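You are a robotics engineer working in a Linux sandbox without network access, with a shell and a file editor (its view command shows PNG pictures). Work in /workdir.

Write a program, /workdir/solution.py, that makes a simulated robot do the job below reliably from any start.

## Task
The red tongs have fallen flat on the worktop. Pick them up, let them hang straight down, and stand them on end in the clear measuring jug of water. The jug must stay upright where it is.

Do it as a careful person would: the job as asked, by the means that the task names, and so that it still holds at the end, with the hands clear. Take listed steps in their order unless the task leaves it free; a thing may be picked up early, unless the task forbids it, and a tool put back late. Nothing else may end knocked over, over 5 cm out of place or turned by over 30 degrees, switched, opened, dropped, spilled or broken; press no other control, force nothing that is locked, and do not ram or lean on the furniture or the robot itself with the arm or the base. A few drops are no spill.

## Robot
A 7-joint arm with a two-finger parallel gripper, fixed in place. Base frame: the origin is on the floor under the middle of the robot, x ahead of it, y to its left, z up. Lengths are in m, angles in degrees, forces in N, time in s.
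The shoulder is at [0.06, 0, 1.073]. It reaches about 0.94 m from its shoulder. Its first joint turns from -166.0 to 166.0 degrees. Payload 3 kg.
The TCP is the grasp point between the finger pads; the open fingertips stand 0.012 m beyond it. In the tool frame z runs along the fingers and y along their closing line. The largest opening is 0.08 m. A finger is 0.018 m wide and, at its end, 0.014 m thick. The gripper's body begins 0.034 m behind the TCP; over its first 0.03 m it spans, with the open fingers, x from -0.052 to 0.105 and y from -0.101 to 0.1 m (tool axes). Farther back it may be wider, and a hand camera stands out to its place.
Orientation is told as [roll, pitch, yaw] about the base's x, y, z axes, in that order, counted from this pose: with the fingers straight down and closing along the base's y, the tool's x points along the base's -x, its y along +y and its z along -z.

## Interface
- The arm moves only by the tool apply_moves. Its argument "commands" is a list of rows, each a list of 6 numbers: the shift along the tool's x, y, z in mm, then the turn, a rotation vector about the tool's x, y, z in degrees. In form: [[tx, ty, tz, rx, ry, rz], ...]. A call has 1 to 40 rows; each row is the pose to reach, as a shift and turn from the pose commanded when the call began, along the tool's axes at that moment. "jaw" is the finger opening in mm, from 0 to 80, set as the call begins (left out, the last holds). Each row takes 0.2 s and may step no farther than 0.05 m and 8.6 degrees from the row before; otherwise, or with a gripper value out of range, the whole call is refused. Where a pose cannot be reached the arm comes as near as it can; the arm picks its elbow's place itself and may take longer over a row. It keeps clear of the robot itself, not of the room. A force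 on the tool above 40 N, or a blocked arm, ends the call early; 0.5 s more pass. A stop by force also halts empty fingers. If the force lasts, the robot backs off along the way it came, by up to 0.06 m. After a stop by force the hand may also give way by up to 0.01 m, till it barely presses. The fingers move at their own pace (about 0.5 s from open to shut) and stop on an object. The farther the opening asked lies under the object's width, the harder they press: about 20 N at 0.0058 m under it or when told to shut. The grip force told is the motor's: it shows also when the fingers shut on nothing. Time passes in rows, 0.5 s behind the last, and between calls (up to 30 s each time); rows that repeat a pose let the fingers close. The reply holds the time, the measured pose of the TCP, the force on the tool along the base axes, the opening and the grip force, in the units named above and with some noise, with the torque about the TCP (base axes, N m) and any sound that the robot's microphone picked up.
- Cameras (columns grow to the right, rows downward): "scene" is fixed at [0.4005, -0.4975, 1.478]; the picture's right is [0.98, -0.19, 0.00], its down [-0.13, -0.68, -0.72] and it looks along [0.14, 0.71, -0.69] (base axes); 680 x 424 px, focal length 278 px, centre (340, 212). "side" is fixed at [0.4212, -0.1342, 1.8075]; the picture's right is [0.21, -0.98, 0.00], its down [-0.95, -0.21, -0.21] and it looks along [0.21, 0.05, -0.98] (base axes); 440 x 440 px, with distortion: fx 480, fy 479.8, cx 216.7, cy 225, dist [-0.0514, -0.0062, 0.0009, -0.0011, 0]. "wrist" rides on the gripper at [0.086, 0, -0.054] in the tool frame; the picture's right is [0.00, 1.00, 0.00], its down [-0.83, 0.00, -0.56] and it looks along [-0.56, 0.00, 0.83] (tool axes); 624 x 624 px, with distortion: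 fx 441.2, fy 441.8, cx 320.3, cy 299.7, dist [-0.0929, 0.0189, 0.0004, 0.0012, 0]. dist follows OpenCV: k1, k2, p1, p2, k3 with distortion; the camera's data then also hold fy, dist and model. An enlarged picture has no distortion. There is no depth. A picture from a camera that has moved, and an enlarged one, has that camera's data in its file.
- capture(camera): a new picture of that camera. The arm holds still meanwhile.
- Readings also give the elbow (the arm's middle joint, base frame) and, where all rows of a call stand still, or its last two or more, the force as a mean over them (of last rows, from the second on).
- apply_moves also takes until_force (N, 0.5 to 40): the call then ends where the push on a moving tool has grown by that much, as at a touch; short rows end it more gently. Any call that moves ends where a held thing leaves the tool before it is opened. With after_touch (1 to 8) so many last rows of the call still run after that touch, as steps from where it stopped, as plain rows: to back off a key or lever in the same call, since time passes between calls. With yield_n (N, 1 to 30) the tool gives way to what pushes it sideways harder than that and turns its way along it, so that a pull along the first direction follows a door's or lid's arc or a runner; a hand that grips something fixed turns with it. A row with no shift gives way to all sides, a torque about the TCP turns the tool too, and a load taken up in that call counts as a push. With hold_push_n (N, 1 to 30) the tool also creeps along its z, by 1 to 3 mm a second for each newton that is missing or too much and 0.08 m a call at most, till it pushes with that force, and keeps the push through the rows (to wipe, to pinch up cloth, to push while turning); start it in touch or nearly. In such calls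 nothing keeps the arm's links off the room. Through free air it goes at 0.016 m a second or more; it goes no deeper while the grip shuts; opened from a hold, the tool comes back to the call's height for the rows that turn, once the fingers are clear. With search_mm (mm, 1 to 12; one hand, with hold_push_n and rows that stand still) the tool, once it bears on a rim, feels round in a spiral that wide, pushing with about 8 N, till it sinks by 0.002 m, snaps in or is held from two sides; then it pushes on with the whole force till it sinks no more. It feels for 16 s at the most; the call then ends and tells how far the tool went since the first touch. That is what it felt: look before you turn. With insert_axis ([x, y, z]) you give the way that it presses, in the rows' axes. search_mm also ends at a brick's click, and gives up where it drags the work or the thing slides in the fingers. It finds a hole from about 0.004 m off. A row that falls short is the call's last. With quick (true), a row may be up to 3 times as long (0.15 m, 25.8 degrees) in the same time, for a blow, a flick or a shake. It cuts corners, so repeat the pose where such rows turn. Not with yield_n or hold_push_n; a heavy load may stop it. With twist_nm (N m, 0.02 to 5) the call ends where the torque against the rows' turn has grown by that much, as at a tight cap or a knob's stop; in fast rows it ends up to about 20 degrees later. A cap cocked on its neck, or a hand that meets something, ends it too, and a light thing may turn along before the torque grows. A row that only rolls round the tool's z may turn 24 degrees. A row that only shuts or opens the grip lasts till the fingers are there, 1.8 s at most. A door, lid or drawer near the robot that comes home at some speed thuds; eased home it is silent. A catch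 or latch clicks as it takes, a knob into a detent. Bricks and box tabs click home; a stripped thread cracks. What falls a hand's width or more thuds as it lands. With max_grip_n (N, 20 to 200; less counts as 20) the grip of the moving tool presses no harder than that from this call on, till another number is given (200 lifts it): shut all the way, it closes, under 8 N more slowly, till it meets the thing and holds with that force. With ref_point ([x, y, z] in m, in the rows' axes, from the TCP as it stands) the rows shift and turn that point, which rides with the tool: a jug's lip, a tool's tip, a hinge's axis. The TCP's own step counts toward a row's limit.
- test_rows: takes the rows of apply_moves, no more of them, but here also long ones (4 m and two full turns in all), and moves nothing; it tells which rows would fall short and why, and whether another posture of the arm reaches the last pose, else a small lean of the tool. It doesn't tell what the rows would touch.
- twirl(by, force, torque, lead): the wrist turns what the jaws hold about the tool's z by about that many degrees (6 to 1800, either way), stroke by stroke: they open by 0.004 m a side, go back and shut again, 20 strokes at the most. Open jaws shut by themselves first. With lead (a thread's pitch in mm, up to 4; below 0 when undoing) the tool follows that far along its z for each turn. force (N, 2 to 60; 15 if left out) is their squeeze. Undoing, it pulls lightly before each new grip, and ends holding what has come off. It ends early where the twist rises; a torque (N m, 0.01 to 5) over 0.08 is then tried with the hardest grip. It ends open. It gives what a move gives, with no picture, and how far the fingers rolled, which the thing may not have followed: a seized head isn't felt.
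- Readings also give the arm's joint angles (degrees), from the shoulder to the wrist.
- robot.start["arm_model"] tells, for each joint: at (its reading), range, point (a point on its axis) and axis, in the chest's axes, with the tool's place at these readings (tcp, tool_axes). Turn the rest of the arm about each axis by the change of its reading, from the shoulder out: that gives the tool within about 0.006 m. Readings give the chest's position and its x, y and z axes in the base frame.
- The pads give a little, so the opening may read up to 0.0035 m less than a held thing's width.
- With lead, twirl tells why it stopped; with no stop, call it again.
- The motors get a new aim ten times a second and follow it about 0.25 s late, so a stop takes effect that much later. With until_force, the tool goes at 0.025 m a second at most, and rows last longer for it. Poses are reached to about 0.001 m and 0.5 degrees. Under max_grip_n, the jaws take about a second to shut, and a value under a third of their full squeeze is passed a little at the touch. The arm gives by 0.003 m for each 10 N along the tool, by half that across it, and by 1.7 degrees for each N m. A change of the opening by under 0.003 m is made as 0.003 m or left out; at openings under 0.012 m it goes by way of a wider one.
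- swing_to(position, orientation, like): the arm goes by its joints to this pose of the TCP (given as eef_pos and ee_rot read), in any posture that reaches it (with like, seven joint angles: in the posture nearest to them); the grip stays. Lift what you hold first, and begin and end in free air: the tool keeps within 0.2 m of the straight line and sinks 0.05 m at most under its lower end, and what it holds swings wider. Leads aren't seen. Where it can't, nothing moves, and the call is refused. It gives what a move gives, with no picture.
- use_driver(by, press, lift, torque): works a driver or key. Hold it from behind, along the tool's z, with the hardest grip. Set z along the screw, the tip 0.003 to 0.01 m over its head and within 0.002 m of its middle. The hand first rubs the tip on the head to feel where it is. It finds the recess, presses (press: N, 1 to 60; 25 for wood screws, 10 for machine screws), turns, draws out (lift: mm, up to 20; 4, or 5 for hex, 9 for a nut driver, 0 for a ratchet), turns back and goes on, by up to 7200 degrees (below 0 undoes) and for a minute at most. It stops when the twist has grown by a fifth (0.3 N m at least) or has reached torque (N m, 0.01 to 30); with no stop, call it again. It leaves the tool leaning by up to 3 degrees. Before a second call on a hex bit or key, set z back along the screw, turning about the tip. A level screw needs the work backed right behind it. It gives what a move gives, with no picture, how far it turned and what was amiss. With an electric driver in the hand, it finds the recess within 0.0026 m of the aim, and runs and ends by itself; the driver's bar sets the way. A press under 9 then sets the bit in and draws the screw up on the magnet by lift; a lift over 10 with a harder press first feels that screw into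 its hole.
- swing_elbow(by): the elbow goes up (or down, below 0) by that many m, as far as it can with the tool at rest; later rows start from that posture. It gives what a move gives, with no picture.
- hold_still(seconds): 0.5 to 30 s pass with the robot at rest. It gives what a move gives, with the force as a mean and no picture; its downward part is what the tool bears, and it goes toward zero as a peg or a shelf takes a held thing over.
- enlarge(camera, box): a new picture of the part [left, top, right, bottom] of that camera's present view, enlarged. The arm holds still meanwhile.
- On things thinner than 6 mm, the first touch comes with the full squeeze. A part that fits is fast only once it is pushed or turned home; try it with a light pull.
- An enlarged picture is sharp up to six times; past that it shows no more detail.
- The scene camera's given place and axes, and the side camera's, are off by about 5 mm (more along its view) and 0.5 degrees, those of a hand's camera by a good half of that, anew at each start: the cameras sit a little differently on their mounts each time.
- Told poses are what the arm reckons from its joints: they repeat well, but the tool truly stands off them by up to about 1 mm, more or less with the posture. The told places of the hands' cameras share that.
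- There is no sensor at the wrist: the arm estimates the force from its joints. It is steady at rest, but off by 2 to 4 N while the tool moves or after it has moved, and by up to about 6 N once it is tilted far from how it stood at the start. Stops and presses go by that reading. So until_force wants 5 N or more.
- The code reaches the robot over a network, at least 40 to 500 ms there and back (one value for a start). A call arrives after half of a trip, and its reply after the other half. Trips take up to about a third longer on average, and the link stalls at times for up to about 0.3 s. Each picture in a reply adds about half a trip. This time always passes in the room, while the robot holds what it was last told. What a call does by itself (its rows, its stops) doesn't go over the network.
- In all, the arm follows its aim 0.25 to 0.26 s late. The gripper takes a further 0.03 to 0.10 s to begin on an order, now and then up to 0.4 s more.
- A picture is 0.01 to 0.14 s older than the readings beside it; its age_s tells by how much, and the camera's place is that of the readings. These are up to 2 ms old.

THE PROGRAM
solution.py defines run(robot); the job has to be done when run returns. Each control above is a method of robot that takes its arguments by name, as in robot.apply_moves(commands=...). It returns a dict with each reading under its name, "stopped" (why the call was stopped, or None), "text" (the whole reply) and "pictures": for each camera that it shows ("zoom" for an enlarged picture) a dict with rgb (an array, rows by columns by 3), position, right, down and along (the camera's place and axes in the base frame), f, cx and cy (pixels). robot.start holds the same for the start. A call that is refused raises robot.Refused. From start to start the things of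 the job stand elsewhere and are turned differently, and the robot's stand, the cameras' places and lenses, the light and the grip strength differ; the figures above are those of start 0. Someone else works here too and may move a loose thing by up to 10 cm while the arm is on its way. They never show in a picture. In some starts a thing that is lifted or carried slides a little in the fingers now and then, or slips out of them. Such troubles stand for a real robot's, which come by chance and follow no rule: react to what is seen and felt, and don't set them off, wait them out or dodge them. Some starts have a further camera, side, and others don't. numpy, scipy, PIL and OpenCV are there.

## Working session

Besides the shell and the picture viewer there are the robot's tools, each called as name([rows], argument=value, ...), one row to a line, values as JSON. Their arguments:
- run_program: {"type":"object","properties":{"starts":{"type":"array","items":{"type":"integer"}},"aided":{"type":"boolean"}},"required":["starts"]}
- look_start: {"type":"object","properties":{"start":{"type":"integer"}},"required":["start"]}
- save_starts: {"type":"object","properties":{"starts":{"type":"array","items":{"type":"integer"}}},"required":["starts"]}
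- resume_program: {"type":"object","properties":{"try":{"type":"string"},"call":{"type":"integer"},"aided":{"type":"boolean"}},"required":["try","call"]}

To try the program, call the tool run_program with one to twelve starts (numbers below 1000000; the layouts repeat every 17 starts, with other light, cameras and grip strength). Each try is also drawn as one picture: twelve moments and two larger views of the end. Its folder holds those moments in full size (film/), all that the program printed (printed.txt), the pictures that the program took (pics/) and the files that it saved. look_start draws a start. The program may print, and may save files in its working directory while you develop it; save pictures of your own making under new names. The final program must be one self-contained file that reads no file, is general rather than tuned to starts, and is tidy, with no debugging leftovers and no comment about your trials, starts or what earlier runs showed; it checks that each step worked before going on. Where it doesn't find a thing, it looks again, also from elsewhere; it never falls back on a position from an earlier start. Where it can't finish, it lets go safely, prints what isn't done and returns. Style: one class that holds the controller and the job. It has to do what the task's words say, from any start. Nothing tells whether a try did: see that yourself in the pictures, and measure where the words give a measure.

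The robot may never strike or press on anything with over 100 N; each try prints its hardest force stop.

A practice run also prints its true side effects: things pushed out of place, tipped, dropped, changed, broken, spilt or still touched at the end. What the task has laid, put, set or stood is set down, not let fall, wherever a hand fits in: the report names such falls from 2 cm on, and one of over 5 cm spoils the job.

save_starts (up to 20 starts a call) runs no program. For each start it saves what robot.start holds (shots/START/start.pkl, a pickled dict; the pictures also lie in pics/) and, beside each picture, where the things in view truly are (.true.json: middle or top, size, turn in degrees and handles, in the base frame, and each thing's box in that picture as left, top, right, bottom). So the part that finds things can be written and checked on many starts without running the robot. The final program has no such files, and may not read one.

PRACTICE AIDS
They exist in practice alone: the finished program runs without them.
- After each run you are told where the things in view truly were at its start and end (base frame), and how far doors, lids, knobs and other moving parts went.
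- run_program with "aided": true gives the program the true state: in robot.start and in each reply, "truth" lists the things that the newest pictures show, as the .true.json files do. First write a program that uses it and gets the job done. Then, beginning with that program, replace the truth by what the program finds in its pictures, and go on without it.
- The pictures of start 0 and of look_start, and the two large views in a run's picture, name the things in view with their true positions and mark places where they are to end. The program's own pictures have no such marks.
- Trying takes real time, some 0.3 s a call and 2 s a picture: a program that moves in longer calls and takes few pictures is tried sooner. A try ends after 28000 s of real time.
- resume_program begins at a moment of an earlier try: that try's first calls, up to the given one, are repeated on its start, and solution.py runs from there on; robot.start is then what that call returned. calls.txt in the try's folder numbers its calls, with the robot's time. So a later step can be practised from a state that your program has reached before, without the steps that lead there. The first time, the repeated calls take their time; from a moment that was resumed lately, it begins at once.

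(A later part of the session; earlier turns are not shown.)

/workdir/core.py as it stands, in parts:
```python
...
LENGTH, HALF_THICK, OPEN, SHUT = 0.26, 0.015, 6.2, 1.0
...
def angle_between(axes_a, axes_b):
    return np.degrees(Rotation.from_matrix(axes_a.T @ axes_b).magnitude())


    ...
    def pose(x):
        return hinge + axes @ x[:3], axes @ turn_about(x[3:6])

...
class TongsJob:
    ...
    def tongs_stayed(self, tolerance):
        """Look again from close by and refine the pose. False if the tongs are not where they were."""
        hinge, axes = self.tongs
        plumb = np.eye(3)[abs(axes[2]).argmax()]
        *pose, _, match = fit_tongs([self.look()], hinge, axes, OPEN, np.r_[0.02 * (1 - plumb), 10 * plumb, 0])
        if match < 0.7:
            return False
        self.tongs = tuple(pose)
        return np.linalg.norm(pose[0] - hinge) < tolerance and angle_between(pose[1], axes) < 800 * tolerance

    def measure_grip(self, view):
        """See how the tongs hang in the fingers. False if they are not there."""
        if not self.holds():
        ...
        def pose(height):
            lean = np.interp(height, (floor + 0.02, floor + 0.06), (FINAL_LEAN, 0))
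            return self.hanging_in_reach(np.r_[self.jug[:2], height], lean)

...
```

```bash
cd /workdir; cp core_v4.py solution.py; for d in runs/045_*; do echo == $d; grep -E "FORCE|plan_shift|mv|!!|EXPECT|reach_down|Trace" $d/log.txt | sed -E 's/p\[[^]]*\] q\[[^]]*\]//; s/#[0-9]+ t[0-9]+//' | cut -c1-150; tail -1 $d/log.txt | cut -c1-90; done
```

```text
== runs/045_start103
FORCE 0.18 0.0
  plan_shift  along0.18 tz-1.00 to[0.372 0.590 0.915] spin-60 lift0.04  o79.9 g0  T[0.158 0.720 0.915] y-45 tl0 z0.9
  reach_down True   o79.9 g0  T[0.158 0.720 0.915] y-45 tl0 z0.9
     mv {'jaw': 0.0} True  o9.6 g22  T[0.146 0.709 0.915] y-52 tl2 z0.899
     mv {'step': 0.02} True  o9.6 g23  T[0.340 0.471 0.957] y-113 tl2 z0.941
     mv {'step': 0.005, 'until_force': 8} True  o9.6 g23  T[0.339 0.471 0.917] y-113 tl0 z0.901
EXPECT h[0.3724 0.5905 0.9147] e1[-0.25 -0.97 -0.00] e3z1.00 yaw-104.5
     mv {'step': 0.02} True  o77.7 g0  T[0.355 0.465 0.915] y-105 tl0 z0.9
find_tongs True h[0.3736 0.5920 0.9160] e1[-0.26 -0.97 -0.00] e3z1.00 yaw-104.9 #58 t94 o7
== runs/045_start104
FORCE 0.18 0.0
  plan_shift  along0.18 tz-1.00 to[0.696 0.088 0.914] spin130 lift0.04  o80.1 g0  T[0.642 0.253 0.915] y-45 tl0 z0.9
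  reach_down False   o80.1 g0  T[0.703 0.186 0.915] y-55 tl0 z0.9
EXPECT h[0.5417 0.3317 0.9143] e1[0.70 -0.71 0.00] e3z1.00 yaw-45.2
     mv {'step': 0.02} True  o80.1 g0  T[0.703 0.186 0.915] y-55 tl0 z0.9
find_tongs True h[0.6186 0.2808 0.9135] e1[0.58 -0.81 0.00] e3z1.00 yaw-54.5 #46 t86 o80.1
== runs/045_start105
FORCE 0.18 0.0
  plan_shift  along0.18 tz-1.00 to[0.795 0.060 0.915] spin20 lift0.04  o80.1 g0  T[0.757 0.138 0.915] y91 tl0 z0.9
  reach_down False   o80.1 g0  T[0.790 0.056 0.915] y106 tl0 z0.9
EXPECT h[0.7739 0.0107 0.9161] e1[-0.02 1.00 0.01] e3z1.00 yaw91.2
     mv {'step': 0.02} True  o80.1 g0  T[0.790 0.056 0.915] y106 tl0 z0.9
find_tongs True h[0.8394 -0.0633 0.9134] e1[-0.27 0.96 0.02] e3z1.00 yaw105.8 #47 t82 o80.
== runs/045_start106
FORCE 0.24 0.0
  plan_shift  along0.24 tz-1.00 to[0.771 0.073 0.914] spin-90 lift0.04  o80.0 g0  T[0.686 0.157 0.915] y-146 tl0 z0.9
  reach_down True   o80.0 g0  T[0.686 0.157 0.915] y-146 tl0 z0.9
     mv {'jaw': 0.0} True  o6.2 g24  T[0.678 0.172 0.915] y-154 tl0 z0.9
     mv {'step': 0.02} True  o6.2 g24  T[0.704 0.175 0.956] y116 tl1 z0.939
     mv {'step': 0.005, 'until_force': 8} True  o6.2 g24  T[0.705 0.176 0.916] y116 tl1 z0.9
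EXPECT h[0.7715 0.0732 0.9144] e1[-0.55 0.83 0.00] e3z1.00 yaw123.6
     mv {'step': 0.02} True  o78.4 g0  T[0.690 0.167 0.915] y123 tl0 z0.9
find_tongs True h[0.7738 0.0695 0.9135] e1[-0.55 0.83 0.02] e3z1.00 yaw123.5 #57 t92 o78.4
== runs/045_start107
FORCE 0.0 0.0
  plan_shift  along0.0 tz-1.00 to[0.288 0.656 0.915] spin-150 lift0.04  o79.9 g0  T[0.023 0.670 0.915] y-33 tl0 z0.9
  reach_down True   o55.9 g0  T[0.023 0.670 0.915] y-33 tl0 z0.9
     mv {'jaw': 0.0} True  o17.0 g33  T[0.021 0.667 0.915] y-34 tl0 z0.9
     mv {'step': 0.02} True  o16.6 g32  T[0.163 0.650 0.949] y176 tl4 z0.924
     mv {'step': 0.005, 'until_force': 8} True  o16.6 g32  T[0.163 0.651 0.917] y175 tl1 z0.9
EXPECT h[0.2883 0.6563 0.9151] e1[-1.00 0.05 0.00] e3z1.00 yaw177.1
     mv {'step': 0.02} True  o55.9 g0  T[0.163 0.644 0.915] y178 tl0 z0.9
find_tongs True h[0.2901 0.6559 0.9129] e1[-1.00 0.03 0.02] e3z1.00 yaw178.4 #57 t92 o55.9
== runs/045_start108
FORCE 0.24 36.0
  plan_shift  along0.24 tz-0.81 to[0.834 -0.009 0.915] spin-80 lift0.04  o80.1 g0  T[0.726 0.074 0.915] y-156 tl0 z0.9
  reach_down False   o80.1 g0  T[0.736 0.001 0.915] y179 tl0 z0.9
EXPECT h[0.8383 0.1398 0.9162] e1[-0.91 -0.40 -0.00] e3z1.00 yaw-156.2
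     mv {'step': 0.02} True  o80.1 g0  T[0.736 0.001 0.915] y179 tl0 z0.9
find_tongs True h[0.8635 0.0135 0.9158] e1[-1.00 0.02 0.00] e3z1.00 yaw178.8 #47 t80 o80.1
== runs/045_start109
FORCE 0.18 0.0
  plan_shift  along0.18 tz-1.00 to[0.732 0.118 0.915] spin180 lift0.04  o80.0 g0  T[0.725 0.270 0.915] y-89 tl0 z0.9
  reach_down False   o80.0 g0  T[0.725 0.270 0.915] y-89 tl0 z0.9
EXPECT h[0.7163 0.3975 0.9148] e1[-0.03 -1.00 0.01] e3z1.00 yaw-91.6
     mv {'step': 0.02} True  o80.0 g0  T[0.725 0.270 0.915] y-89 tl0 z0.9
find_tongs True h[0.7085 0.3978 0.9153] e1[0.01 -1.00 0.01] e3z1.00 yaw-89.2 #50 t80 o80.0
== runs/045_start110
FORCE 0.0 36.0
  plan_shift  along0.0 tz-0.81 to[0.730 0.125 0.914] spin-90 lift0.04  o80.0 g0  T[0.717 0.230 0.915] y-177 tl0 z0.9
  reach_down True   o56.0 g0  T[0.717 0.230 0.915] y-177 tl0 z0.9
     mv {'jaw': 0.0} True  o17.7 g29  T[0.718 0.229 0.915] y-177 tl0 z0.9
     mv {'step': 0.02} True  o17.1 g29  T[0.711 0.249 0.952] y92 tl2 z0.933
     mv {'step': 0.005, 'until_force': 8} True  o17.1 g29  T[0.712 0.248 0.915] y92 tl1 z0.9
EXPECT h[0.7303 0.1249 0.9144] e1[-0.06 1.00 0.00] e3z1.00 yaw93.4
     mv {'step': 0.02} True  o56.0 g0  T[0.706 0.248 0.915] y94 tl0 z0.9
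find_tongs True h[0.7297 0.1217 0.9135] e1[-0.07 1.00 0.01] e3z1.00 yaw94.1 #60 t111 o56.0
== runs/045_start111
FORCE 0.18 36.0
  plan_shift  along0.18 tz-0.81 to[0.711 0.098 0.915] spin180 lift0.04  o79.9 g0  T[0.796 0.290 0.915] y-75 tl0 z0.9
  reach_down True   o79.9 g0  T[0.796 0.290 0.915] y-75 tl0 z0.9
     mv {'jaw': 0.0} True  o32.3 g40  T[0.786 0.288 0.915] y-78 tl1 z0.9
     mv {'step': 0.02} True  o9.2 g42  T[0.681 0.220 0.954] y97 tl2 z0.937
  !!STOP 48 apply_moves stopped in row 9: the force on the tool changed by as much as was asked; the commanded pos [0.666 0.273 0.925] F [0.7 -1.5 -1.
     mv {'step': 0.005, 'until_force': 8} False  o9.2 g42  T[0.681 0.221 0.918] y97 tl1 z0.9
EXPECT h[0.7113 0.0982 0.9151] e1[-0.25 0.97 0.00] e3z1.00 yaw104.7
     mv {'step': 0.02} True  o77.5 g0  T[0.665 0.217 0.915] y104 tl0 z0.9
find_tongs True h[0.7116 0.0980 0.9142] e1[-0.25 0.97 0.02] e3z1.00 yaw104.5 #59 t127 o77.
== runs/045_start112
FORCE 0.24 0.0
  plan_shift  along0.24 tz-1.00 to[0.031 0.780 0.914] spin0 lift0.04  o80.0 g0  T[0.269 0.476 0.915] y-80 tl0 z0.9
  reach_down False   o80.0 g0  T[0.198 0.516 0.915] y-54 tl0 z0.9
EXPECT h[0.2313 0.5977 0.9147] e1[0.18 -0.98 -0.00] e3z1.00 yaw-79.7
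     mv {'step': 0.02} True  o80.0 g0  T[0.198 0.516 0.915] y-54 tl0 z0.9
find_tongs True h[0.1108 0.6106 0.9144] e1[0.59 -0.81 0.01] e3z1.00 yaw-53.8 #47 t70 o80.0
== runs/045_start113
FORCE 0.24 0.0
  plan_shift  along0.24 tz-1.00 to[0.750 0.029 0.914] spin-10 lift0.04  o79.9 g0  T[0.665 0.122 0.915] y135 tl0 z0.9
  reach_down True   o79.9 g0  T[0.665 0.122 0.915] y135 tl0 z0.9
     mv {'jaw': 0.0} True  o7.0 g4  T[0.679 0.134 0.915] y127 tl1 z0.899
     mv {'step': 0.02} True  o6.7 g4  T[0.678 0.133 0.937] y117 tl9 z0.9
     mv {'step': 0.005, 'until_force': 8} True  o6.7 g4  T[0.679 0.132 0.915] y117 tl0 z0.9
EXPECT h[0.7496 0.0290 0.9137] e1[-0.57 0.82 0.00] e3z1.00 yaw124.8
     mv {'step': 0.02} True  o78.3 g0  T[0.665 0.124 0.915] y124 tl0 z0.9
find_tongs True h[0.7491 0.0278 0.9139] e1[-0.57 0.82 0.02] e3z1.00 yaw124.5 #60 t96 o78.3
== runs/045_start114
FORCE 0.22 36.0
  plan_shift  along0.22 tz-0.82 to[0.736 0.011 0.914] spin-20 lift0.04  o80.0 g0  T[0.663 0.109 0.915] y117 tl0 z0.9
  reach_down True   o80.0 g0  T[0.663 0.109 0.915] y117 tl0 z0.9
     mv {'jaw': 0.0} True  o7.2 g18  T[0.679 0.116 0.915] y110 tl3 z0.898
     mv {'step': 0.02} True  o7.2 g18  T[0.721 0.136 0.953] y90 tl3 z0.936
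     mv {'step': 0.005, 'until_force': 8} True  o7.2 g18  T[0.722 0.136 0.915] y90 tl0 z0.9
EXPECT h[0.7359 0.0106 0.9143] e1[-0.13 0.99 0.00] e3z1.00 yaw97.3
     mv {'step': 0.02} True  o77.7 g0  T[0.705 0.136 0.915] y97 tl0 z0.9
find_tongs True h[0.7368 0.0117 0.9143] e1[-0.13 0.99 0.01] e3z1.00 yaw97.3 #62 t102 o77.7
```

```bash
cd /workdir; for n in 109 113 111 114; do grep -B0 -A14 "plan_shift" runs/045_start$n/log.txt | cut -c1-220; echo; done
```

```text
  plan_shift  along0.18 tz-1.00 to[0.732 0.118 0.915] spin180 lift0.04 #29 t38 o80.0 g0 p[0.668 0.153 1.287] q[-12 107 -3 -178] T[0.725 0.270 0.915] y-89 tl0 z0.9
      fit 0.97 sp6.2 e1z0.01 e3z1.00
    tongs_stayed True h[0.7079 0.3981 0.9148] e1[0.01 -1.00 0.01] e3z1.00 yaw-89.2 #35 t54 o80.0 g0 p[0.710 0.218 1.077] q[-35 82 16 99] T[0.725 0.270 0.915] y-89 tl0 z0.9
      fit 0.97 sp6.2 e1z0.01 e3z1.00
    tongs_stayed True h[0.7080 0.3979 0.9148] e1[0.01 -1.00 0.01] e3z1.00 yaw-89.1 #38 t60 o80.0 g0 p[0.710 0.218 0.973] q[-32 91 19 97] T[0.725 0.270 0.915] y-89 tl0 z0.9
      fit 0.90 sp6.2 e1z0.01 e3z1.00
    tongs_stayed False h[0.7163 0.3975 0.9148] e1[-0.03 -1.00 0.01] e3z1.00 yaw-91.6 #41 t64 o80.0 g0 p[0.709 0.218 0.917] q[-30 93 21 96] T[0.725 0.270 0.915] y-89 tl0 z0.9
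  reach_down False  #41 t64 o80.0 g0 p[0.709 0.218 0.917] q[-30 93 21 96] T[0.725 0.270 0.915] y-89 tl0 z0.9
shift_tongs None  #41 t64 o80.0 g0 p[0.709 0.218 0.917] q[-30 93 21 96] T[0.725 0.270 0.915] y-89 tl0 z0.9
EXPECT h[0.7163 0.3975 0.9148] e1[-0.03 -1.00 0.01] e3z1.00 yaw-91.6
     mv {'step': 0.02} True #42 t66 o80.0 g0 p[0.710 0.219 0.987] q[-33 90 19 97] T[0.725 0.270 0.915] y-89 tl0 z0.9
back_off None  #42 t66 o80.0 g0 p[0.710 0.219 0.987] q[-33 90 19 97] T[0.725 0.270 0.915] y-89 tl0 z0.9
  jug? [0.671 -0.145] 0.07
  jug? [0.565 -0.465] -0.0
  fit 0.97 sp6.2 e1z0.01 e3z1.00

  plan_shift  along0.24 tz-1.00 to[0.750 0.029 0.914] spin-10 lift0.04 #33 t49 o79.9 g0 p[0.613 0.024 1.288] q[-18 120 -10 -173] T[0.665 0.122 0.915] y135 tl0 z0.9
      fit 0.93 sp6.2 e1z0.01 e3z1.00
    tongs_stayed True h[0.7647 0.0412 0.9137] e1[-0.70 0.71 0.01] e3z1.00 yaw134.5 #39 t59 o79.9 g0 p[0.597 0.213 1.077] q[-5 110 1 -114] T[0.665 0.122 0.915] y135 tl0 z0.9
      fit 0.91 sp6.2 e1z0.01 e3z1.00
    tongs_stayed True h[0.7633 0.0423 0.9137] e1[-0.70 0.71 0.01] e3z1.00 yaw134.5 #42 t65 o79.9 g0 p[0.597 0.212 0.972] q[2 118 -0 -113] T[0.665 0.122 0.915] y135 tl0 z0.9
      fit 0.84 sp6.2 e1z0.01 e3z1.00
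    tongs_stayed True h[0.7597 0.0384 0.9138] e1[-0.69 0.73 0.01] e3z1.00 yaw133.3 #45 t69 o79.9 g0 p[0.595 0.213 0.916] q[2 120 -0 -113] T[0.665 0.122 0.915] y135 tl0 z0.9
  reach_down True  #46 t71 o79.9 g0 p[0.595 0.213 0.916] q[2 120 -0 -111] T[0.665 0.122 0.915] y135 tl0 z0.9
     mv {'jaw': 0.0} True #47 t77 o7.0 g4 p[0.596 0.214 0.916] q[2 120 -0 -112] T[0.679 0.134 0.915] y127 tl1 z0.899
     mv {'step': 0.02} True #49 t81 o6.7 g4 p[0.613 0.226 0.956] q[2 114 0 -101] T[0.678 0.133 0.937] y117 tl9 z0.9
     mv {'step': 0.005, 'until_force': 8} True #50 t84 o6.7 g4 p[0.613 0.226 0.916] q[2 116 -1 -102] T[0.679 0.132 0.915] y117 tl0 z0.9
shift_tongs None  #51 t86 o78.3 g0 p[0.613 0.226 0.916] q[2 116 -1 -102] T[0.665 0.124 0.915] y124 tl0 z0.9
EXPECT h[0.7496 0.0290 0.9137] e1[-0.57 0.82 0.00] e3z1.00 yaw124.8
     mv {'step': 0.02} True #52 t87 o78.3 g0 p[0.613 0.226 0.986] q[2 114 -0 -102] T[0.665 0.124 0.915] y124 tl0 z0.9
back_off None  #52 t87 o78.3 g0 p[0.613 0.226 0.986] q[2 114 -0 -102] T[0.665 0.124 0.915] y124 tl0 z0.9

  plan_shift  along0.18 tz-0.81 to[0.711 0.098 0.915] spin180 lift0.04 #30 t57 o79.9 g0 p[0.740 0.160 1.288] q[11 90 -2 -179] T[0.796 0.290 0.915] y-75 tl0 z0.9
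      fit 0.95 sp6.2 e1z0.01 e3z1.00
    tongs_stayed True h[0.7492 0.4086 0.9145] e1[0.25 -0.97 0.01] e3z1.00 yaw-75.2 #36 t75 o79.9 g0 p[0.781 0.231 1.080] q[6 51 31 84] T[0.796 0.290 0.915] y-75 tl0 z0.9
      fit 0.96 sp6.2 e1z0.01 e3z1.00
    tongs_stayed True h[0.7494 0.4083 0.9145] e1[0.26 -0.97 0.01] e3z1.00 yaw-75.1 #39 t83 o79.9 g0 p[0.795 0.234 0.975] q[6 54 31 78] T[0.796 0.290 0.915] y-75 tl0 z0.9
      fit 0.96 sp6.2 e1z0.01 e3z1.00
    tongs_stayed True h[0.7496 0.4091 0.9145] e1[0.26 -0.97 0.01] e3z1.00 yaw-75.2 #42 t89 o79.9 g0 p[0.795 0.234 0.920] q[6 56 31 76] T[0.796 0.290 0.915] y-75 tl0 z0.9
  reach_down True  #43 t91 o79.9 g0 p[0.796 0.235 0.920] q[6 56 31 76] T[0.796 0.290 0.915] y-75 tl0 z0.9
     mv {'jaw': 0.0} True #44 t93 o32.3 g40 p[0.796 0.235 0.920] q[6 55 31 76] T[0.786 0.288 0.915] y-78 tl1 z0.9
     mv {'step': 0.02} True #47 t104 o9.2 g42 p[0.666 0.272 0.961] q[15 90 -44 -51] T[0.681 0.220 0.954] y97 tl2 z0.937
  !!STOP 48 apply_moves stopped in row 9: the force on the tool changed by as much as was asked; the commanded pos [0.666 0.273 0.925] F [0.7 -1.5 -1.5] o 0.0092 8
     mv {'step': 0.005, 'until_force': 8} False #48 t107 o9.2 g42 p[0.666 0.273 0.925] q[15 89 -44 -51] T[0.681 0.221 0.918] y97 tl1 z0.9
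shift_tongs None  #49 t110 o77.5 g0 p[0.666 0.272 0.925] q[15 89 -44 -51] T[0.665 0.217 0.915] y104 tl0 z0.9
EXPECT h[0.7113 0.0982 0.9151] e1[-0.25 0.97 0.00] e3z1.00 yaw104.7
     mv {'step': 0.02} True #50 t111 o77.5 g0 p[0.655 0.312 0.981] q[16 83 -42 -52] T[0.665 0.217 0.915] y104 tl0 z0.9

  plan_shift  along0.22 tz-0.82 to[0.736 0.011 0.914] spin-20 lift0.04 #34 t52 o80.0 g0 p[0.580 0.180 1.287] q[17 120 10 -187] T[0.663 0.109 0.915] y117 tl0 z0.9
      fit 0.95 sp6.2 e1z0.01 e3z1.00
    tongs_stayed True h[0.7359 0.0008 0.9145] e1[-0.46 0.89 0.01] e3z1.00 yaw117.2 #40 t64 o80.0 g0 p[0.635 0.198 1.080] q[-23 105 -32 -78] T[0.663 0.109 0.915] y117 tl0 z0.9
      fit 0.94 sp6.2 e1z0.01 e3z1.00
    tongs_stayed True h[0.7353 0.0017 0.9146] e1[-0.46 0.89 0.01] e3z1.00 yaw117.2 #43 t70 o80.0 g0 p[0.636 0.196 0.975] q[-22 110 -34 -72] T[0.663 0.109 0.915] y117 tl0 z0.9
      fit 0.91 sp6.2 e1z0.01 e3z1.00
    tongs_stayed True h[0.7348 0.0021 0.9146] e1[-0.45 0.89 0.01] e3z1.00 yaw117.0 #46 t74 o80.0 g0 p[0.635 0.196 0.919] q[-21 112 -34 -69] T[0.663 0.109 0.915] y117 tl0 z0.9
  reach_down True  #47 t76 o80.0 g0 p[0.635 0.197 0.920] q[-21 111 -34 -68] T[0.663 0.109 0.915] y117 tl0 z0.9
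     mv {'jaw': 0.0} True #48 t78 o7.2 g18 p[0.636 0.197 0.920] q[-21 111 -34 -68] T[0.679 0.116 0.915] y110 tl3 z0.898
     mv {'step': 0.02} True #50 t83 o7.2 g18 p[0.708 0.227 0.958] q[-21 77 -19 -67] T[0.721 0.136 0.953] y90 tl3 z0.936
     mv {'step': 0.005, 'until_force': 8} True #51 t86 o7.2 g18 p[0.709 0.228 0.919] q[-21 82 -20 -62] T[0.722 0.136 0.915] y90 tl0 z0.9
shift_tongs None  #52 t88 o77.7 g0 p[0.708 0.228 0.918] q[-21 82 -20 -62] T[0.705 0.136 0.915] y97 tl0 z0.9
EXPECT h[0.7359 0.0106 0.9143] e1[-0.13 0.99 0.00] e3z1.00 yaw97.3
     mv {'step': 0.02} True #53 t89 o77.7 g0 p[0.703 0.268 0.976] q[-20 74 -20 -63] T[0.705 0.136 0.915] y97 tl0 z0.9
back_off None  #53 t89 o77.7 g0 p[0.703 0.268 0.976] q[-20 74 -20 -63] T[0.705 0.136 0.915] y97 tl0 z0.9
```

```bash
cd /workdir; python - <<'E'
s=open('core.py').read()
old="""        self.tongs = tuple(pose)
        return np.linalg.norm(pose[0] - hinge) < tolerance and angle_between(pose[1], axes) < 800 * tolerance
"""
new="""        self.tongs = tuple(pose)
        by_hand = np.clip((self.position - hinge) @ axes[:, 0], 0, LENGTH)
        moved = pose[0] - hinge + by_hand * (pose[1] - axes)[:, 0]
        return np.linalg.norm(moved) < tolerance and angle_between(pose[1], axes) < 800 * tolerance
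"""
assert old in s
s=s.replace(old,new)
open('core.py','w').write(s)
E
diff core_v4.py core.py; cat core.py debug.py > solution.py
```

```text
26,28c26,28
< # The lowest points of the hand's body and camera, in the tool frame.
< HAND_POINTS = np.array([(x, y, -0.034) for x in (-0.04, 0.04) for y in np.linspace(-0.1, 0.1, 5)]
<                        + [(0.075, 0, -0.034), (0.105, 0.025, -0.034), (0.105, -0.025, -0.034)])
---
> # The outermost points of the hand's body and camera, in the tool frame.
> HAND_POINTS = np.array([*product((-0.04, 0.04), np.linspace(-0.1, 0.1, 5), (-0.034, -0.09)),
>                         *product((0.105,), (-0.025, 0.025), (-0.034, -0.08)), (0.075, 0, -0.034)])
48a49,50
> # The places along the tongs where they may be gripped to shift them.
> GRASP_PLACES = (0.02, 0.05, 0.08, 0.11, 0.14, 0.18, 0.22)
256a259
>         self.blocked = []             # places that the hand failed to get down to
594c597,599
<         return np.linalg.norm(pose[0] - hinge) < tolerance and angle_between(pose[1], axes) < 800 * tolerance
---
>         by_hand = np.clip((self.position - hinge) @ axes[:, 0], 0, LENGTH)
>         moved = pose[0] - hinge + by_hand * (pose[1] - axes)[:, 0]
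>         return np.linalg.norm(moved) < tolerance and angle_between(pose[1], axes) < 800 * tolerance
651c656,662
<         return 3 * self.strain(position, axes, margin) + self.crowding(place(HAND_POINTS, position, axes), margin)
---
>         """Zero for poses of the hand that are in reach and clear of the worktop and all things on it."""
>         points = place(HAND_POINTS, position, axes)
>         too_low = np.maximum(0, self.top + 0.02 - points[..., 2].min(-1))
>         too_far = self.strain(position, axes, -0.004)
>         blocked = sum(np.linalg.norm(position - spot, axis=-1) < 0.045 for spot in self.blocked)
>         return (3 * self.strain(position, axes, margin) + self.crowding(points, margin)
>                 + 20 * (too_low + too_far) + 0.02 * blocked)
691a703,711
>     def good_grasps(self):
>         """Grasps along the lying tongs, each with the hand's best lean: (cost, along, tool axes)."""
>         roll, pitch = np.mgrid[-24:25:12, -36:37:12].reshape(2, -1)
>         for along, flip in product(GRASP_PLACES, (0, 180)):
>             tools = self.face_up(self.tongs[1]) @ turn("yx", (pitch, roll)) @ hand(flip)
>             points = np.array([self.grasp_point(along, tool) for tool in tools])
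>             cost = 25 * self.hand_trouble(points, tools, 0.005) + 0.003 * np.hypot(roll, pitch)
>             yield cost.min() + 30 * (along - 0.08) ** 2, along, tools[cost.argmin()]
> 
696,702d715
<         grasps = []
<         for along, flip, lean in product((0.02, 0.05, 0.08, 0.11, 0.14), (0, 180), (0, 12, 24)):
<             for azimuth in [self.azimuth(self.middle(self.tongs)), bearing(self.jug - hinge)][:1 + (lean > 0)]:
<                 tool = leaning(azimuth, lean) @ self.face_up(axes) @ hand(flip)
<                 trouble = self.hand_trouble(self.grasp_point(along, tool), tool, 0.005)
<                 grasps.append((25 * trouble + 0.003 * lean + 30 * (along - 0.08) ** 2, along, tool))
<         grasps.sort(key=lambda grasp: grasp[0])
704c717
<         for (grasp_cost, along, tool), lift in product(grasps[:16], (LOW_LIFT, HIGH_LIFT)):
---
>         for (grasp_cost, along, tool), lift in product(self.good_grasps(), (LOW_LIFT, HIGH_LIFT)):
801c814,817
<             if not (self.follow(path, **guard) and self.tongs_stayed(tolerance)):
---
>             if not self.follow(path, **guard):
>                 self.blocked.append(position)
>                 return False
>             if not self.tongs_stayed(tolerance):
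```

resume_program(try="043_start17000", call=244, aided=true)

```text
start 17000: the program ran to its end; ended at 788 s after 207 calls; force stops 0; side effects: none; picture: runs/046_start17000/film.png
truly, at the start (base frame, m): tongs middle [0.751, 0.059, 0.915], turned 71.0 degrees; measuring jug top [0.617, -0.287, 0.904], turned 5.0 degrees; measuring jug middle [0.632, -0.286, 0.972], turned 5.0 degrees
truly, at the end (base frame, m): tongs middle [0.617, -0.268, 1.039], turned 74.0 degrees; measuring jug top [0.617, -0.287, 0.904], turned 5.0 degrees; measuring jug middle [0.631, -0.286, 0.972], turned 5.0 degrees
truly, parts that move: kitchen scale tare button slides from 0 (shut) to 2 (open) mm: -0 at the start, -0 to -0 on the way, -0 at the end; top pan unit pan drawer slides from 0 (shut) to 475 (open) mm: 0 at the start, 0 to 0 on the way, 0 at the end
Done: the tongs stand in the jug.
```

```bash
cd /workdir; cp core_v4.py solution.py; python sm.py 046; grep -E "plan_shift|!!|shift_tongs|find_tongs" runs/046_start17000/log.txt | cut -c1-220
```

```text
17000 surveyT !!STOP52(force) shift#53 raiseT#82 !!STOP90(left) carry_tF#90 standF#90 shift#117 raiseT#146 !!STOP147(left) bring_nF#147 standF#147 raiseT#177 standT#194 | hang ['0.3', '0.2'] tl 0 seen 0
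  find_tongs True h[0.8282 -0.3892 0.9161] e1[0.01 1.00 0.01] e3z1.00 yaw89.2 #33 t472 o79.6 g0 p[0.708 -0.348 1.287] q[-2 81 1 -180] T[0.815 -0.263 0.915] y89 tl0 z0.9
  plan_shift  along0.22 tz-0.96 to[0.809 -0.143 0.916] spin20 lift0.185 #33 t472 o79.6 g0 p[0.708 -0.348 1.287] q[-2 81 1 -180] T[0.815 -0.263 0.915] y89 tl0 z0.9
  !!STOP 52 apply_moves stopped in row 18: the force on the tool changed by as much as was asked; the commanded po [0.735 0.066 0.928] F [-0.2 3.3 0.2] o 0.0071 8
shift_tongs None  #53 t522 o78.2 g0 p[0.735 0.065 0.928] q[-3 108 -15 -90] T[0.759 -0.027 0.915] y111 tl0 z0.9
find_tongs True h[0.8167 -0.1400 0.9169] e1[-0.35 0.94 0.01] e3z1.00 yaw110.7 #62 t534 o78.2 g0 p[0.678 -0.125 1.288] q[-18 106 -3 -178] T[0.759 -0.027 0.915] y111 tl0 z0.9
    !!STOP 90 apply_moves stopped in row 11: the held thing left the tool; the commanded pose is now the measured on [0.749 -0.112 1.324] F [0.1 2.1 0.9] o 0.0 None
find_tongs True h[0.7861 0.1392 0.9138] e1[-0.18 -0.98 0.01] e3z1.00 yaw-100.4 #98 t594 o55.7 g0 p[0.646 -0.193 1.288] q[3 108 1 -180] T[0.749 0.015 0.915] y-100 tl180 z0.9
  plan_shift  along0.08 tz-1.00 to[0.824 -0.083 0.916] spin-140 lift0.04 #98 t594 o55.7 g0 p[0.646 -0.193 1.288] q[3 108 1 -180] T[0.749 0.015 0.915] y-100 tl180 z0.9
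shift_tongs None  #117 t637 o62.3 g0 p[0.784 -0.014 0.920] q[-23 82 18 50] T[0.774 0.033 0.915] y119 tl180 z0.9
find_tongs True h[0.8232 -0.0839 0.9156] e1[-0.49 0.87 0.01] e3z1.00 yaw119.3 #126 t654 o62.3 g0 p[0.674 0.117 1.287] q[6 107 1 -181] T[0.774 0.033 0.915] y119 tl180 z0.9
    !!STOP 147 apply_moves stopped in row 2: the held thing left the tool; the commanded pose is now the measured one [0.759 0.032 1.146] F [0.5 1.6 -0.1] o 0.0 None
find_tongs True h[0.8453 -0.0997 0.9142] e1[-0.53 0.85 0.01] e3z1.00 yaw122.1 #157 t703 o56.4 g0 p[0.636 0.162 1.286] q[-5 112 -2 -179] T[0.790 0.015 0.915] y122 tl180 z0.9
    !!STOP 194 apply_moves stopped in row 12: the force on the tool changed by as much as was asked; the commanded po [0.603 -0.280 1.160] F [-1.8 1.8 0.9] o 0.0168 5
find_tongs True h[0.6126 -0.2810 1.1650] e1[-0.00 0.00 -1.00] e3z-0.00 yaw134.5 #207 t787 o55.9 g0 p[0.564 -0.166 1.288] q[2 123 2 -181] T[0.617 -0.268 1.039] y74 tl90 z0.904
```

```bash
cd /workdir; (cat core.py debug.py; echo "SCENS=['near','out','near','out']"; cat drop.py) > solution.py
```

```text
(no output)
```

run_program(starts=[119,120,121,122,123,124,125,126,127,128,129,130], aided=true)

```text
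start 119: the program ran to its end; ended at 353 s after 203 calls; force stops 0; side effects: tongs on the floor; picture: runs/047_start119/film.png
truly, at the start (base frame, m): tongs middle [0.751, 0.059, 0.915], turned 71.0 degrees; measuring jug middle [0.632, -0.286, 0.972], turned 5.0 degrees
truly, at the end (base frame, m): tongs middle [0.209, -0.294, 0.015], turned -166.0 degrees
truly, parts that move: kitchen scale tare button slides from 0 (shut) to 2 (open) mm: -0 at the start, -0 to -0 on the way, -0 at the end; right middle cupboard door turns from 0 (shut) to 108 (open) degrees: 0 at the start, 0 to 0 on the way, 0 at the end; dial turns from 0 (shut) to 355 (open) degrees: 0 at the start, 0 to 0 on the way, 0 at the end
Not done: I can't see the tongs or the jug.

start 120: the program ran to its end; ended at 272 s after 154 calls; force stops 0; side effects: none; picture: runs/047_start120/film.png
truly, at the start (base frame, m): tongs middle [0.158, 0.72, 0.915], turned -45.0 degrees; kitchen scale tare button middle [0.664, 0.125, 0.919], slid to -0.0 (shut 0.0, open 0.002); kitchen scale middle [0.679, 0.226, 0.909], turned -41.0 degrees
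truly, at the end (base frame, m): tongs middle [0.625, 0.465, 1.039], turned -65.0 degrees; lid middle [0.849, 0.481, 1.167], turned -25.0 degrees; measuring jug middle [0.625, 0.482, 0.972], turned 26.0 degrees; sunflower oil bottle middle [0.849, 0.481, 1.036], turned -25.0 degrees; kitchen scale middle [0.679, 0.226, 0.909], turned -41.0 degrees; kitchen scale tare button middle [0.664, 0.125, 0.919], slid to -0.0 (shut 0.0, open 0.002)
truly, parts that move: kitchen scale tare button slides from 0 (shut) to 2 (open) mm: -0 at the start, -0 to -0 on the way, -0 at the end; dial turns from 0 (shut) to 355 (open) degrees: 0 at the start, 0 to 0 on the way, 0 at the end; top pan unit pan drawer slides from 0 (shut) to 475 (open) mm: 0 at the start, 0 to 0 on the way, 0 at the end
Done: the tongs stand in the jug.

start 121: the program ran to its end; ended at 376 s after 242 calls; force stops 0; side effects: none; picture: runs/047_start121/film.png
truly, at the start (base frame, m): tongs middle [0.642, 0.253, 0.915], turned -45.0 degrees
truly, at the end (base frame, m): tongs middle [0.674, -0.165, 1.039], turned -87.0 degrees; measuring jug middle [0.676, -0.149, 0.972], turned 154.0 degrees
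truly, parts that move: kitchen scale tare button slides from 0 (shut) to 2 (open) mm: -0 at the start, -0 to -0 on the way, -0 at the end; right middle cupboard door turns from 0 (shut) to 108 (open) degrees: 0 at the start, 0 to 0 on the way, 0 at the end
Done: the tongs stand in the jug.

start 122: the program ran to its end; ended at 233 s after 135 calls; force stops 0; side effects: none; picture: runs/047_start122/film.png
truly, at the start (base frame, m): tongs middle [0.757, 0.138, 0.915], turned 91.0 degrees; measuring jug middle [0.698, -0.152, 0.972], turned -125.0 degrees
truly, at the end (base frame, m): tongs middle [0.701, -0.151, 1.039], turned -93.0 degrees; measuring jug middle [0.698, -0.152, 0.972], turned -125.0 degrees
truly, parts that move: kitchen scale tare button slides from 0 (shut) to 2 (open) mm: -0 at the start, -0 to -0 on the way, -0 at the end
Done: the tongs stand in the jug.

start 123: the program ran to its end; ended at 278 s after 187 calls; force stops 0; side effects: none; picture: runs/047_start123/film.png
truly, at the start (base frame, m): tongs middle [0.686, 0.156, 0.915], turned -146.0 degrees; measuring jug middle [0.765, -0.18, 0.972], turned -112.0 degrees
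truly, at the end (base frame, m): tongs middle [0.771, -0.182, 1.039], turned -117.0 degrees; measuring jug middle [0.765, -0.18, 0.972], turned -112.0 degrees
truly, parts that move: kitchen scale tare button slides from 0 (shut) to 2 (open) mm: -0 at the start, -0 to -0 on the way, -0 at the end; right middle cupboard door turns from 0 (shut) to 108 (open) degrees: 0 at the start, 0 to 0 on the way, 0 at the end
Done: the tongs stand in the jug.

start 124: the program ran to its end; ended at 248 s after 137 calls; force stops 0; side effects: none; picture: runs/047_start124/film.png
truly, at the start (base frame, m): tongs middle [0.023, 0.67, 0.915], turned -33.0 degrees; measuring jug top [0.507, 0.546, 0.904], turned 175.0 degrees; kitchen scale tare button middle [0.593, 0.196, 0.919], slid to -0.0 (shut 0.0, open 0.002); kitchen scale middle [0.608, 0.297, 0.909], turned -41.0 degrees; measuring jug middle [0.493, 0.547, 0.972], turned 175.0 degrees; top pan unit pan drawer middle [0.601, 0.313, 0.77], slid to 0.0 (shut 0.0, open 0.475)
truly, at the end (base frame, m): tongs middle [0.517, 0.528, 1.039], turned -22.0 degrees; measuring jug middle [0.499, 0.548, 0.972], turned 171.0 degrees; lid middle [0.778, 0.552, 1.167], turned -25.0 degrees; pepper bowl middle [0.314, 0.798, 0.937], turned -45.0 degrees
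truly, parts that move: kitchen scale tare button slides from 0 (shut) to 2 (open) mm: -0 at the start, -0 to -0 on the way, -0 at the end; top pan unit pan drawer slides from 0 (shut) to 475 (open) mm: 0 at the start, 0 to 0 on the way, 0 at the end; air fryer temperature dial turns from 0 (shut) to 270 (open) degrees: 0 at the start, 0 to 0 on the way, 0 at the end; dial turns from 0 (shut) to 355 (open) degrees: 0 at the start, 0 to 0 on the way, 0 at the end; right middle cupboard door turns from 0 (shut) to 108 (open) degrees: 0 at the start, 0 to 0 on the way, 0 at the end
Done: the tongs stand in the jug.

start 125: the program ran to its end; ended at 265 s after 133 calls; force stops 0; side effects: none; picture: runs/047_start125/film.png
truly, at the start (base frame, m): tongs middle [0.726, 0.074, 0.915], turned -156.0 degrees
truly, at the end (base frame, m): tongs middle [0.741, -0.248, 1.039], turned -103.0 degrees; measuring jug middle [0.731, -0.24, 0.972], turned -162.0 degrees
truly, parts that move: right middle cupboard door turns from 0 (shut) to 108 (open) degrees: 0 at the start, 0 to 0 on the way, 0 at the end; kitchen scale tare button slides from 0 (shut) to 2 (open) mm: -0 at the start, -0 to -0 on the way, -0 at the end
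Done: the tongs stand in the jug.

start 126: the program ran to its end; ended at 277 s after 160 calls; force stops 0; side effects: none; picture: runs/047_start126/film.png
truly, at the start (base frame, m): tongs middle [0.725, 0.27, 0.915], turned -89.0 degrees; measuring jug top [0.755, -0.276, 0.904], turned -124.0 degrees; measuring jug middle [0.747, -0.288, 0.972], turned -124.0 degrees
truly, at the end (base frame, m): tongs middle [0.748, -0.29, 1.039], turned -111.0 degrees; measuring jug top [0.755, -0.276, 0.904], turned -124.0 degrees; measuring jug middle [0.747, -0.289, 0.972], turned -124.0 degrees
truly, parts that move: right middle cupboard door turns from 0 (shut) to 108 (open) degrees: 0 at the start, 0 to 0 on the way, 0 at the end; kitchen scale tare button slides from 0 (shut) to 2 (open) mm: -0 at the start, -0 to -0 on the way, -0 at the end
Done: the tongs stand in the jug.

start 127: the program ran to its end; ended at 314 s after 181 calls; force stops 0; side effects: none; picture: runs/047_start127/film.png
truly, at the start (base frame, m): tongs middle [0.717, 0.23, 0.915], turned -177.0 degrees
truly, at the end (base frame, m): tongs middle [0.885, -0.282, 1.039], turned -111.0 degrees; measuring jug middle [0.891, -0.253, 0.972], turned 84.0 degrees; kitchen scale middle [0.84, -0.52, 0.909], turned -86.0 degrees; lid middle [1.14, -0.46, 1.167], turned -70.0 degrees; kitchen scale tare button middle [0.758, -0.581, 0.919], slid to -0.0 (shut 0.0, open 0.002)
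truly, parts that move: kitchen scale tare button slides from 0 (shut) to 2 (open) mm: -0 at the start, -0 to -0 on the way, -0 at the end; top pan unit pan drawer slides from 0 (shut) to 475 (open) mm: 0 at the start, 0 to 0 on the way, 0 at the end
Done: the tongs stand in the jug.

start 128: the program ran to its end; ended at 207 s after 134 calls; force stops 0; side effects: none; picture: runs/047_start128/film.png
truly, at the start (base frame, m): tongs middle [0.796, 0.29, 0.915], turned -75.0 degrees; measuring jug top [0.773, -0.118, 0.904], turned -80.0 degrees
truly, at the end (base frame, m): tongs middle [0.771, -0.131, 1.039], turned -107.0 degrees; measuring jug middle [0.776, -0.133, 0.972], turned -79.0 degrees
truly, parts that move: kitchen scale tare button slides from 0 (shut) to 2 (open) mm: -0 at the start, -0 to -0 on the way, -0 at the end; right middle cupboard door turns from 0 (shut) to 108 (open) degrees: 0 at the start, 0 to 0 on the way, 0 at the end
Done: the tongs stand in the jug.

start 129: the program ran to its end; ended at 228 s after 136 calls; force stops 0; side effects: none; picture: runs/047_start129/film.png
truly, at the start (base frame, m): tongs middle [0.269, 0.476, 0.915], turned -80.0 degrees; pepper bowl middle [0.385, 0.657, 0.937], turned -45.0 degrees; stock cube middle [0.335, 0.696, 0.923], turned -45.0 degrees; red pepper half middle [0.304, 0.751, 0.934], turned -42.0 degrees; paprika bowl middle [0.381, 0.745, 0.937], turned -45.0 degrees; oil bowl middle [0.467, 0.688, 0.937], turned -45.0 degrees; chopping board middle [0.352, 0.777, 0.909], turned -33.0 degrees; yellow pepper half middle [0.324, 0.818, 0.933], turned -117.0 degrees; tomato middle [0.242, 0.849, 0.941]; spring onion middle [0.257,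 0.848, 0.923], turned -117.0 degrees; spring onion middle [0.276, 0.834, 0.922], turned -114.0 degrees; spring onion middle [0.295, 0.832, 0.922], turned -107.0 degrees
truly, at the end (base frame, m): tongs middle [0.606, 0.451, 1.039], turned -34.0 degrees; measuring jug middle [0.593, 0.45, 0.972], turned -127.0 degrees; sunflower oil bottle middle [0.848, 0.41, 1.036], turned -25.0 degrees; kitchen scale middle [0.679, 0.156, 0.909], turned -41.0 degrees
truly, parts that move: kitchen scale tare button slides from 0 (shut) to 2 (open) mm: -0 at the start, -0 to -0 on the way, -0 at the end; dial turns from 0 (shut) to 355 (open) degrees: 0 at the start, 0 to 0 on the way, 0 at the end
Done: the tongs stand in the jug.

start 130: the program ran to its end; ended at 660 s after 370 calls; force stops 0; side effects: none; picture: runs/047_start130/film.png
truly, at the start (base frame, m): tongs middle [0.665, 0.122, 0.915], turned 135.0 degrees; measuring jug middle [0.62, -0.183, 0.972], turned 42.0 degrees
truly, at the end (base frame, m): tongs middle [0.614, -0.176, 1.039], turned 94.0 degrees; measuring jug middle [0.62, -0.183, 0.972], turned 42.0 degrees
truly, parts that move: kitchen scale tare button slides from 0 (shut) to 2 (open) mm: -0 at the start, -0 to -0 on the way, -0 at the end
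Done: the tongs stand in the jug.
```

```bash
cd /workdir; cp core_v4.py solution.py; grep -H SCEN runs/047*/log.txt | cut -c6-; python sm.py 047; grep -v "^ *fit\|jug?" runs/047_start119/log.txt | cut -c1-250 | tail -40
```

```text
047_start119/log.txt:SCEN out
047_start120/log.txt:SCEN near
047_start121/log.txt:SCEN out
047_start122/log.txt:SCEN near
047_start123/log.txt:SCEN out
047_start124/log.txt:SCEN out
047_start125/log.txt:SCEN near
047_start126/log.txt:SCEN near
047_start127/log.txt:SCEN near
047_start128/log.txt:SCEN near
047_start129/log.txt:SCEN near
047_start130/log.txt:SCEN near
119 surveyT shift#48 raiseT#78 !!STOP89(left) carry_tF#89 standF#89 find_toF#97 find_toF#126 surveyF find_toF#167 surveyF !!SHORT201 surveyF | hang ['0.1'] tl 90 seen None
120 surveyT shift#49 reach_dF#67 shift#67 !!STOP94(left) shift#94 raiseT#124 standT#141 | hang ['0.2'] tl 0 seen 0
121 surveyT shift#48 raiseT#77 !!STOP79(left) bring_nF#79 standF#79 shift#105 raiseT#134 !!STOP148(left) carry_tF#148 standF#148 take_F#162 !!STOP183(left) take_F#183 take_T#210 !!JUG standT#227 | hang ['0.1', '0.4'] tl 0 seen 0
122 surveyT shift#48 shift#76 raiseT#105 standT#122 | hang ['0.1'] tl 0 seen 0
123 surveyT shift#48 reach_dF#67 raiseF#67 shift#94 raiseT#123 standF#133 take_T#157 standT#174 | hang ['0.2', '0.7'] tl 0 seen 0
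124 surveyT shift#48 !!STOP73(left) raiseF#73 raiseT#103 !!JUG standT#123 | hang ['0.4'] tl 0 seen 0
125 surveyT shift#47 shift#74 raiseT#103 standT#120 | hang ['0.1'] tl 0 seen 0
126 surveyT !!STOP45(left) shift#45 shift#74 shift#101 raiseT#130 standT#147 | hang ['0.0'] tl 0 seen 0
127 surveyT reach_dF#38 shift#38 shift#68 shift#96 !!STOP121(left) raiseF#121 raiseT#151 standT#168 | hang ['0.2'] tl 0 seen 0
128 surveyT shift#48 shift#75 raiseT#104 standT#121 | hang ['0.1'] tl 0 seen 0
129 surveyT shift#50 !!STOP76(force) shift#77 raiseT#106 standT#123 | hang ['1.3'] tl 0 seen 0
130 surveyT !!STOP45(left) raiseF#45 !!STOP71(left) raiseF#71 !!STOP97(left) raiseF#97 raiseT#127 !!STOP129(left) bring_nF#129 standF#129 shift#157 shift#184 raiseT#213 !!STOP221(left) carry_tF#221 standF#221 shift#247 raiseT#276 measureF#283 hang_stF#283 standF#283 !!STOP284(force) lay_d#284 shift#310 raiseT#340 standT#357 | hang ['0.1', '0.3'] tl 0 seen 0
SCEN out
  find_tongs True h[0.7243 -0.0656 0.9147] e1[0.32 0.95 0.01] e3z1.00 yaw71.4 #30 t52 o80.0 g0 p[0.682 -0.056 1.288] q[-22 107 -4 -177] T[0.751 0.059 0.915] y71 tl0 z0.9
survey True top0.8990504570452309 jug[ 0.61879475 -0.2866192   0.89905046] #30 t52 o80.0 g0 p[0.682 -0.056 1.288] q[-22 107 -4 -177] T[0.751 0.059 0.915] y71 tl0 z0.9
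  plan_shift  along0.08 tz-1.00 to[0.765 -0.072 0.914] spin20 lift0.04 #30 t52 o80.0 g0 p[0.682 -0.056 1.288] q[-22 107 -4 -177] T[0.751 0.059 0.915] y71 tl0 z0.9
    tongs_stayed True h[0.7241 -0.0670 0.9147] e1[0.32 0.95 0.01] e3z1.00 yaw71.2 #36 t68 o62.0 g0 p[0.750 0.010 1.077] q[-1 77 2 -72] T[0.751 0.059 0.915] y71 tl0 z0.9
    tongs_stayed True h[0.7240 -0.0662 0.9147] e1[0.32 0.95 0.01] e3z1.00 yaw71.1 #39 t75 o62.0 g0 p[0.749 0.009 0.972] q[-1 87 2 -72] T[0.751 0.059 0.915] y71 tl0 z0.9
    tongs_stayed True h[0.7238 -0.0662 0.9147] e1[0.33 0.94 0.01] e3z1.00 yaw70.9 #42 t80 o62.0 g0 p[0.749 0.010 0.917] q[-0 89 3 -72] T[0.751 0.059 0.915] y71 tl0 z0.9
  reach_down True  #43 t82 o62.0 g0 p[0.749 0.010 0.917] q[-0 89 3 -72] T[0.751 0.059 0.915] y71 tl0 z0.9
shift_tongs None  #48 t93 o61.8 g0 p[0.763 0.009 0.918] q[2 89 -2 -90] T[0.744 0.054 0.915] y94 tl0 z0.9
back_off None  #49 t95 o61.8 g0 p[0.763 0.009 0.987] q[3 86 -2 -90] T[0.744 0.054 0.915] y94 tl0 z0.9
find_tongs True h[0.7689 -0.0709 0.9137] e1[-0.07 1.00 0.02] e3z1.00 yaw94.3 #58 t107 o61.8 g0 p[0.668 0.139 1.288] q[-13 107 -3 -178] T[0.744 0.054 0.915] y94 tl0 z0.9
    tongs_stayed True h[0.7683 -0.0717 0.9137] e1[-0.07 1.00 0.02] e3z1.00 yaw94.2 #64 t119 o55.8 g0 p[0.768 -0.052 1.084] q[1 75 -0 -98] T[0.744 0.054 0.915] y94 tl0 z0.9
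    tongs_stayed True h[0.7679 -0.0711 0.9137] e1[-0.07 1.00 0.02] e3z1.00 yaw94.1 #67 t126 o55.8 g0 p[0.768 -0.053 0.979] q[1 84 -1 -98] T[0.744 0.054 0.915] y94 tl0 z0.9
    tongs_stayed True h[0.7679 -0.0706 0.9138] e1[-0.07 1.00 0.02] e3z1.00 yaw94.1 #70 t130 o55.8 g0 p[0.767 -0.053 0.924] q[1 87 -1 -98] T[0.744 0.054 0.915] y94 tl0 z0.9
  reach_down True  #71 t132 o55.8 g0 p[0.767 -0.053 0.924] q[1 87 -1 -98] T[0.744 0.054 0.915] y94 tl0 z0.9
  pinch #73 t136 o20.8 g12 p[0.767 -0.053 0.924] q[1 87 -1 -98] T[0.746 0.055 0.915] y94 tl0 z0.9
  measure_grip True a60.0 s11.3 off-3.4 y0.1 side-0.4 tips[0.751 0.189 0.908] tilt30.0 #78 t144 o16.0 g30 p[0.759 0.061 1.121] q[5 72 -2 -88] T[0.753 0.122 1.024] y82 tl60 z0.9
raise_tongs True  #78 t144 o16.0 g30 p[0.759 0.061 1.121] q[5 72 -2 -88] T[0.753 0.122 1.024] y82 tl60 z0.9
    measure_grip True a60.2 s12.0 off-3.0 y0.8 side-0.2 tips[0.660 -0.027 0.929] tilt29.8 #82 t151 o16.0 g30 p[0.779 -0.068 1.143] q[12 59 -7 -164] T[0.721 -0.050 1.045] y149 tl60 z0.92
  bring_near True  #82 t151 o16.0 g30 p[0.779 -0.068 1.143] q[12 59 -7 -164] T[0.721 -0.050 1.045] y149 tl60 z0.92
    measure_grip True a60.1 s11.8 off-3.1 y0.5 side-0.3 tips[0.778 -0.068 0.929] tilt0.1 #85 t155 o16.0 g31 p[0.782 -0.068 1.177] q[13 95 -8 -171] T[0.777 -0.069 1.063] y88 tl89 z0.926
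  hang_straight True  #85 t155 o16.0 g31 p[0.782 -0.068 1.177] q[13 95 -8 -171] T[0.777 -0.069 1.063] y88 tl89 z0.926
  carry_to True  #86 t159 o16.0 g30 p[0.672 -0.219 1.322] q[6 92 -2 -176] T[0.668 -0.219 1.207] y71 tl90 z1.071
  DROP out #86 t159 o16.0 g30 p[0.672 -0.219 1.322] q[6 92 -2 -176] T[0.668 -0.219 1.207] y71 tl90 z1.071
    !!STOP 89 apply_moves stopped in row 5: the held thing left the tool; the commanded pose is now the measured one [0.627 -0.279 1.327] F [1.6 1.3 3.6] o 0.0 None
  carry_to False  #89 t165 o0.0 g24 p[0.627 -0.279 1.327] q[3 96 -2 -176] T[0.634 -0.262 1.178] y54 tl97 z1.041
stand_in_jug False  #89 t165 o0.0 g24 p[0.627 -0.279 1.327] q[3 96 -2 -176] T[0.634 -0.262 1.178] y54 tl97 z1.041
back_off None  #90 t167 o0.0 g25 p[0.596 -0.262 1.387] q[2 91 -2 -176] T[0.297 -0.182 0.529] y177 tl98 z0.394
find_tongs False None #97 t175 o56.0 g0 p[0.510 -0.318 1.287] q[-3 120 -2 -179] T[0.209 -0.294 0.015] y-166 tl0 z0.0
  find_tongs False None #126 t224 o80.0 g0 p[0.812 0.109 1.287] q[17 72 -8 -176] T[0.209 -0.294 0.015] y-166 tl0 z0.0
survey False top0.8985787792783263 jug[ 0.6165923  -0.28693839  0.89857878] #126 t224 o80.0 g0 p[0.812 0.109 1.287] q[17 72 -8 -176] T[0.209 -0.294 0.015] y-166 tl0 z0.0
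  find_tongs False None #167 t299 o80.0 g0 p[0.755 0.308 1.288] q[16 72 -7 -177] T[0.209 -0.294 0.015] y-166 tl0 z0.0
survey False top0.8993986207173257 jug[ 0.61668689 -0.28809348  0.89939862] #167 t299 o80.0 g0 p[0.755 0.308 1.288] q[16 72 -7 -177] T[0.209 -0.294 0.015] y-166 tl0 z0.0
  !!SHORT [-0.288 0.386 1.288] #201 t351 o80.0 g0 p[-0.188 0.445 1.288] q[-31 125 -26 -162] T[0.209 -0.294 0.015] y-166 tl0 z0.0 [158.4, -32.7, -30.8, 125.4, -26.4, 51.1, -161.6] ["out of reach, approached as far as the arm can: row 3 (row 3: the arm
survey False top0.8989391109423753 jug[ 0.61814156 -0.28687807  0.89893911] #203 t352 o80.0 g0 p[-0.188 0.445 1.288] q[-31 125 -26 -162] T[0.209 -0.294 0.015] y-166 tl0 z0.0
```

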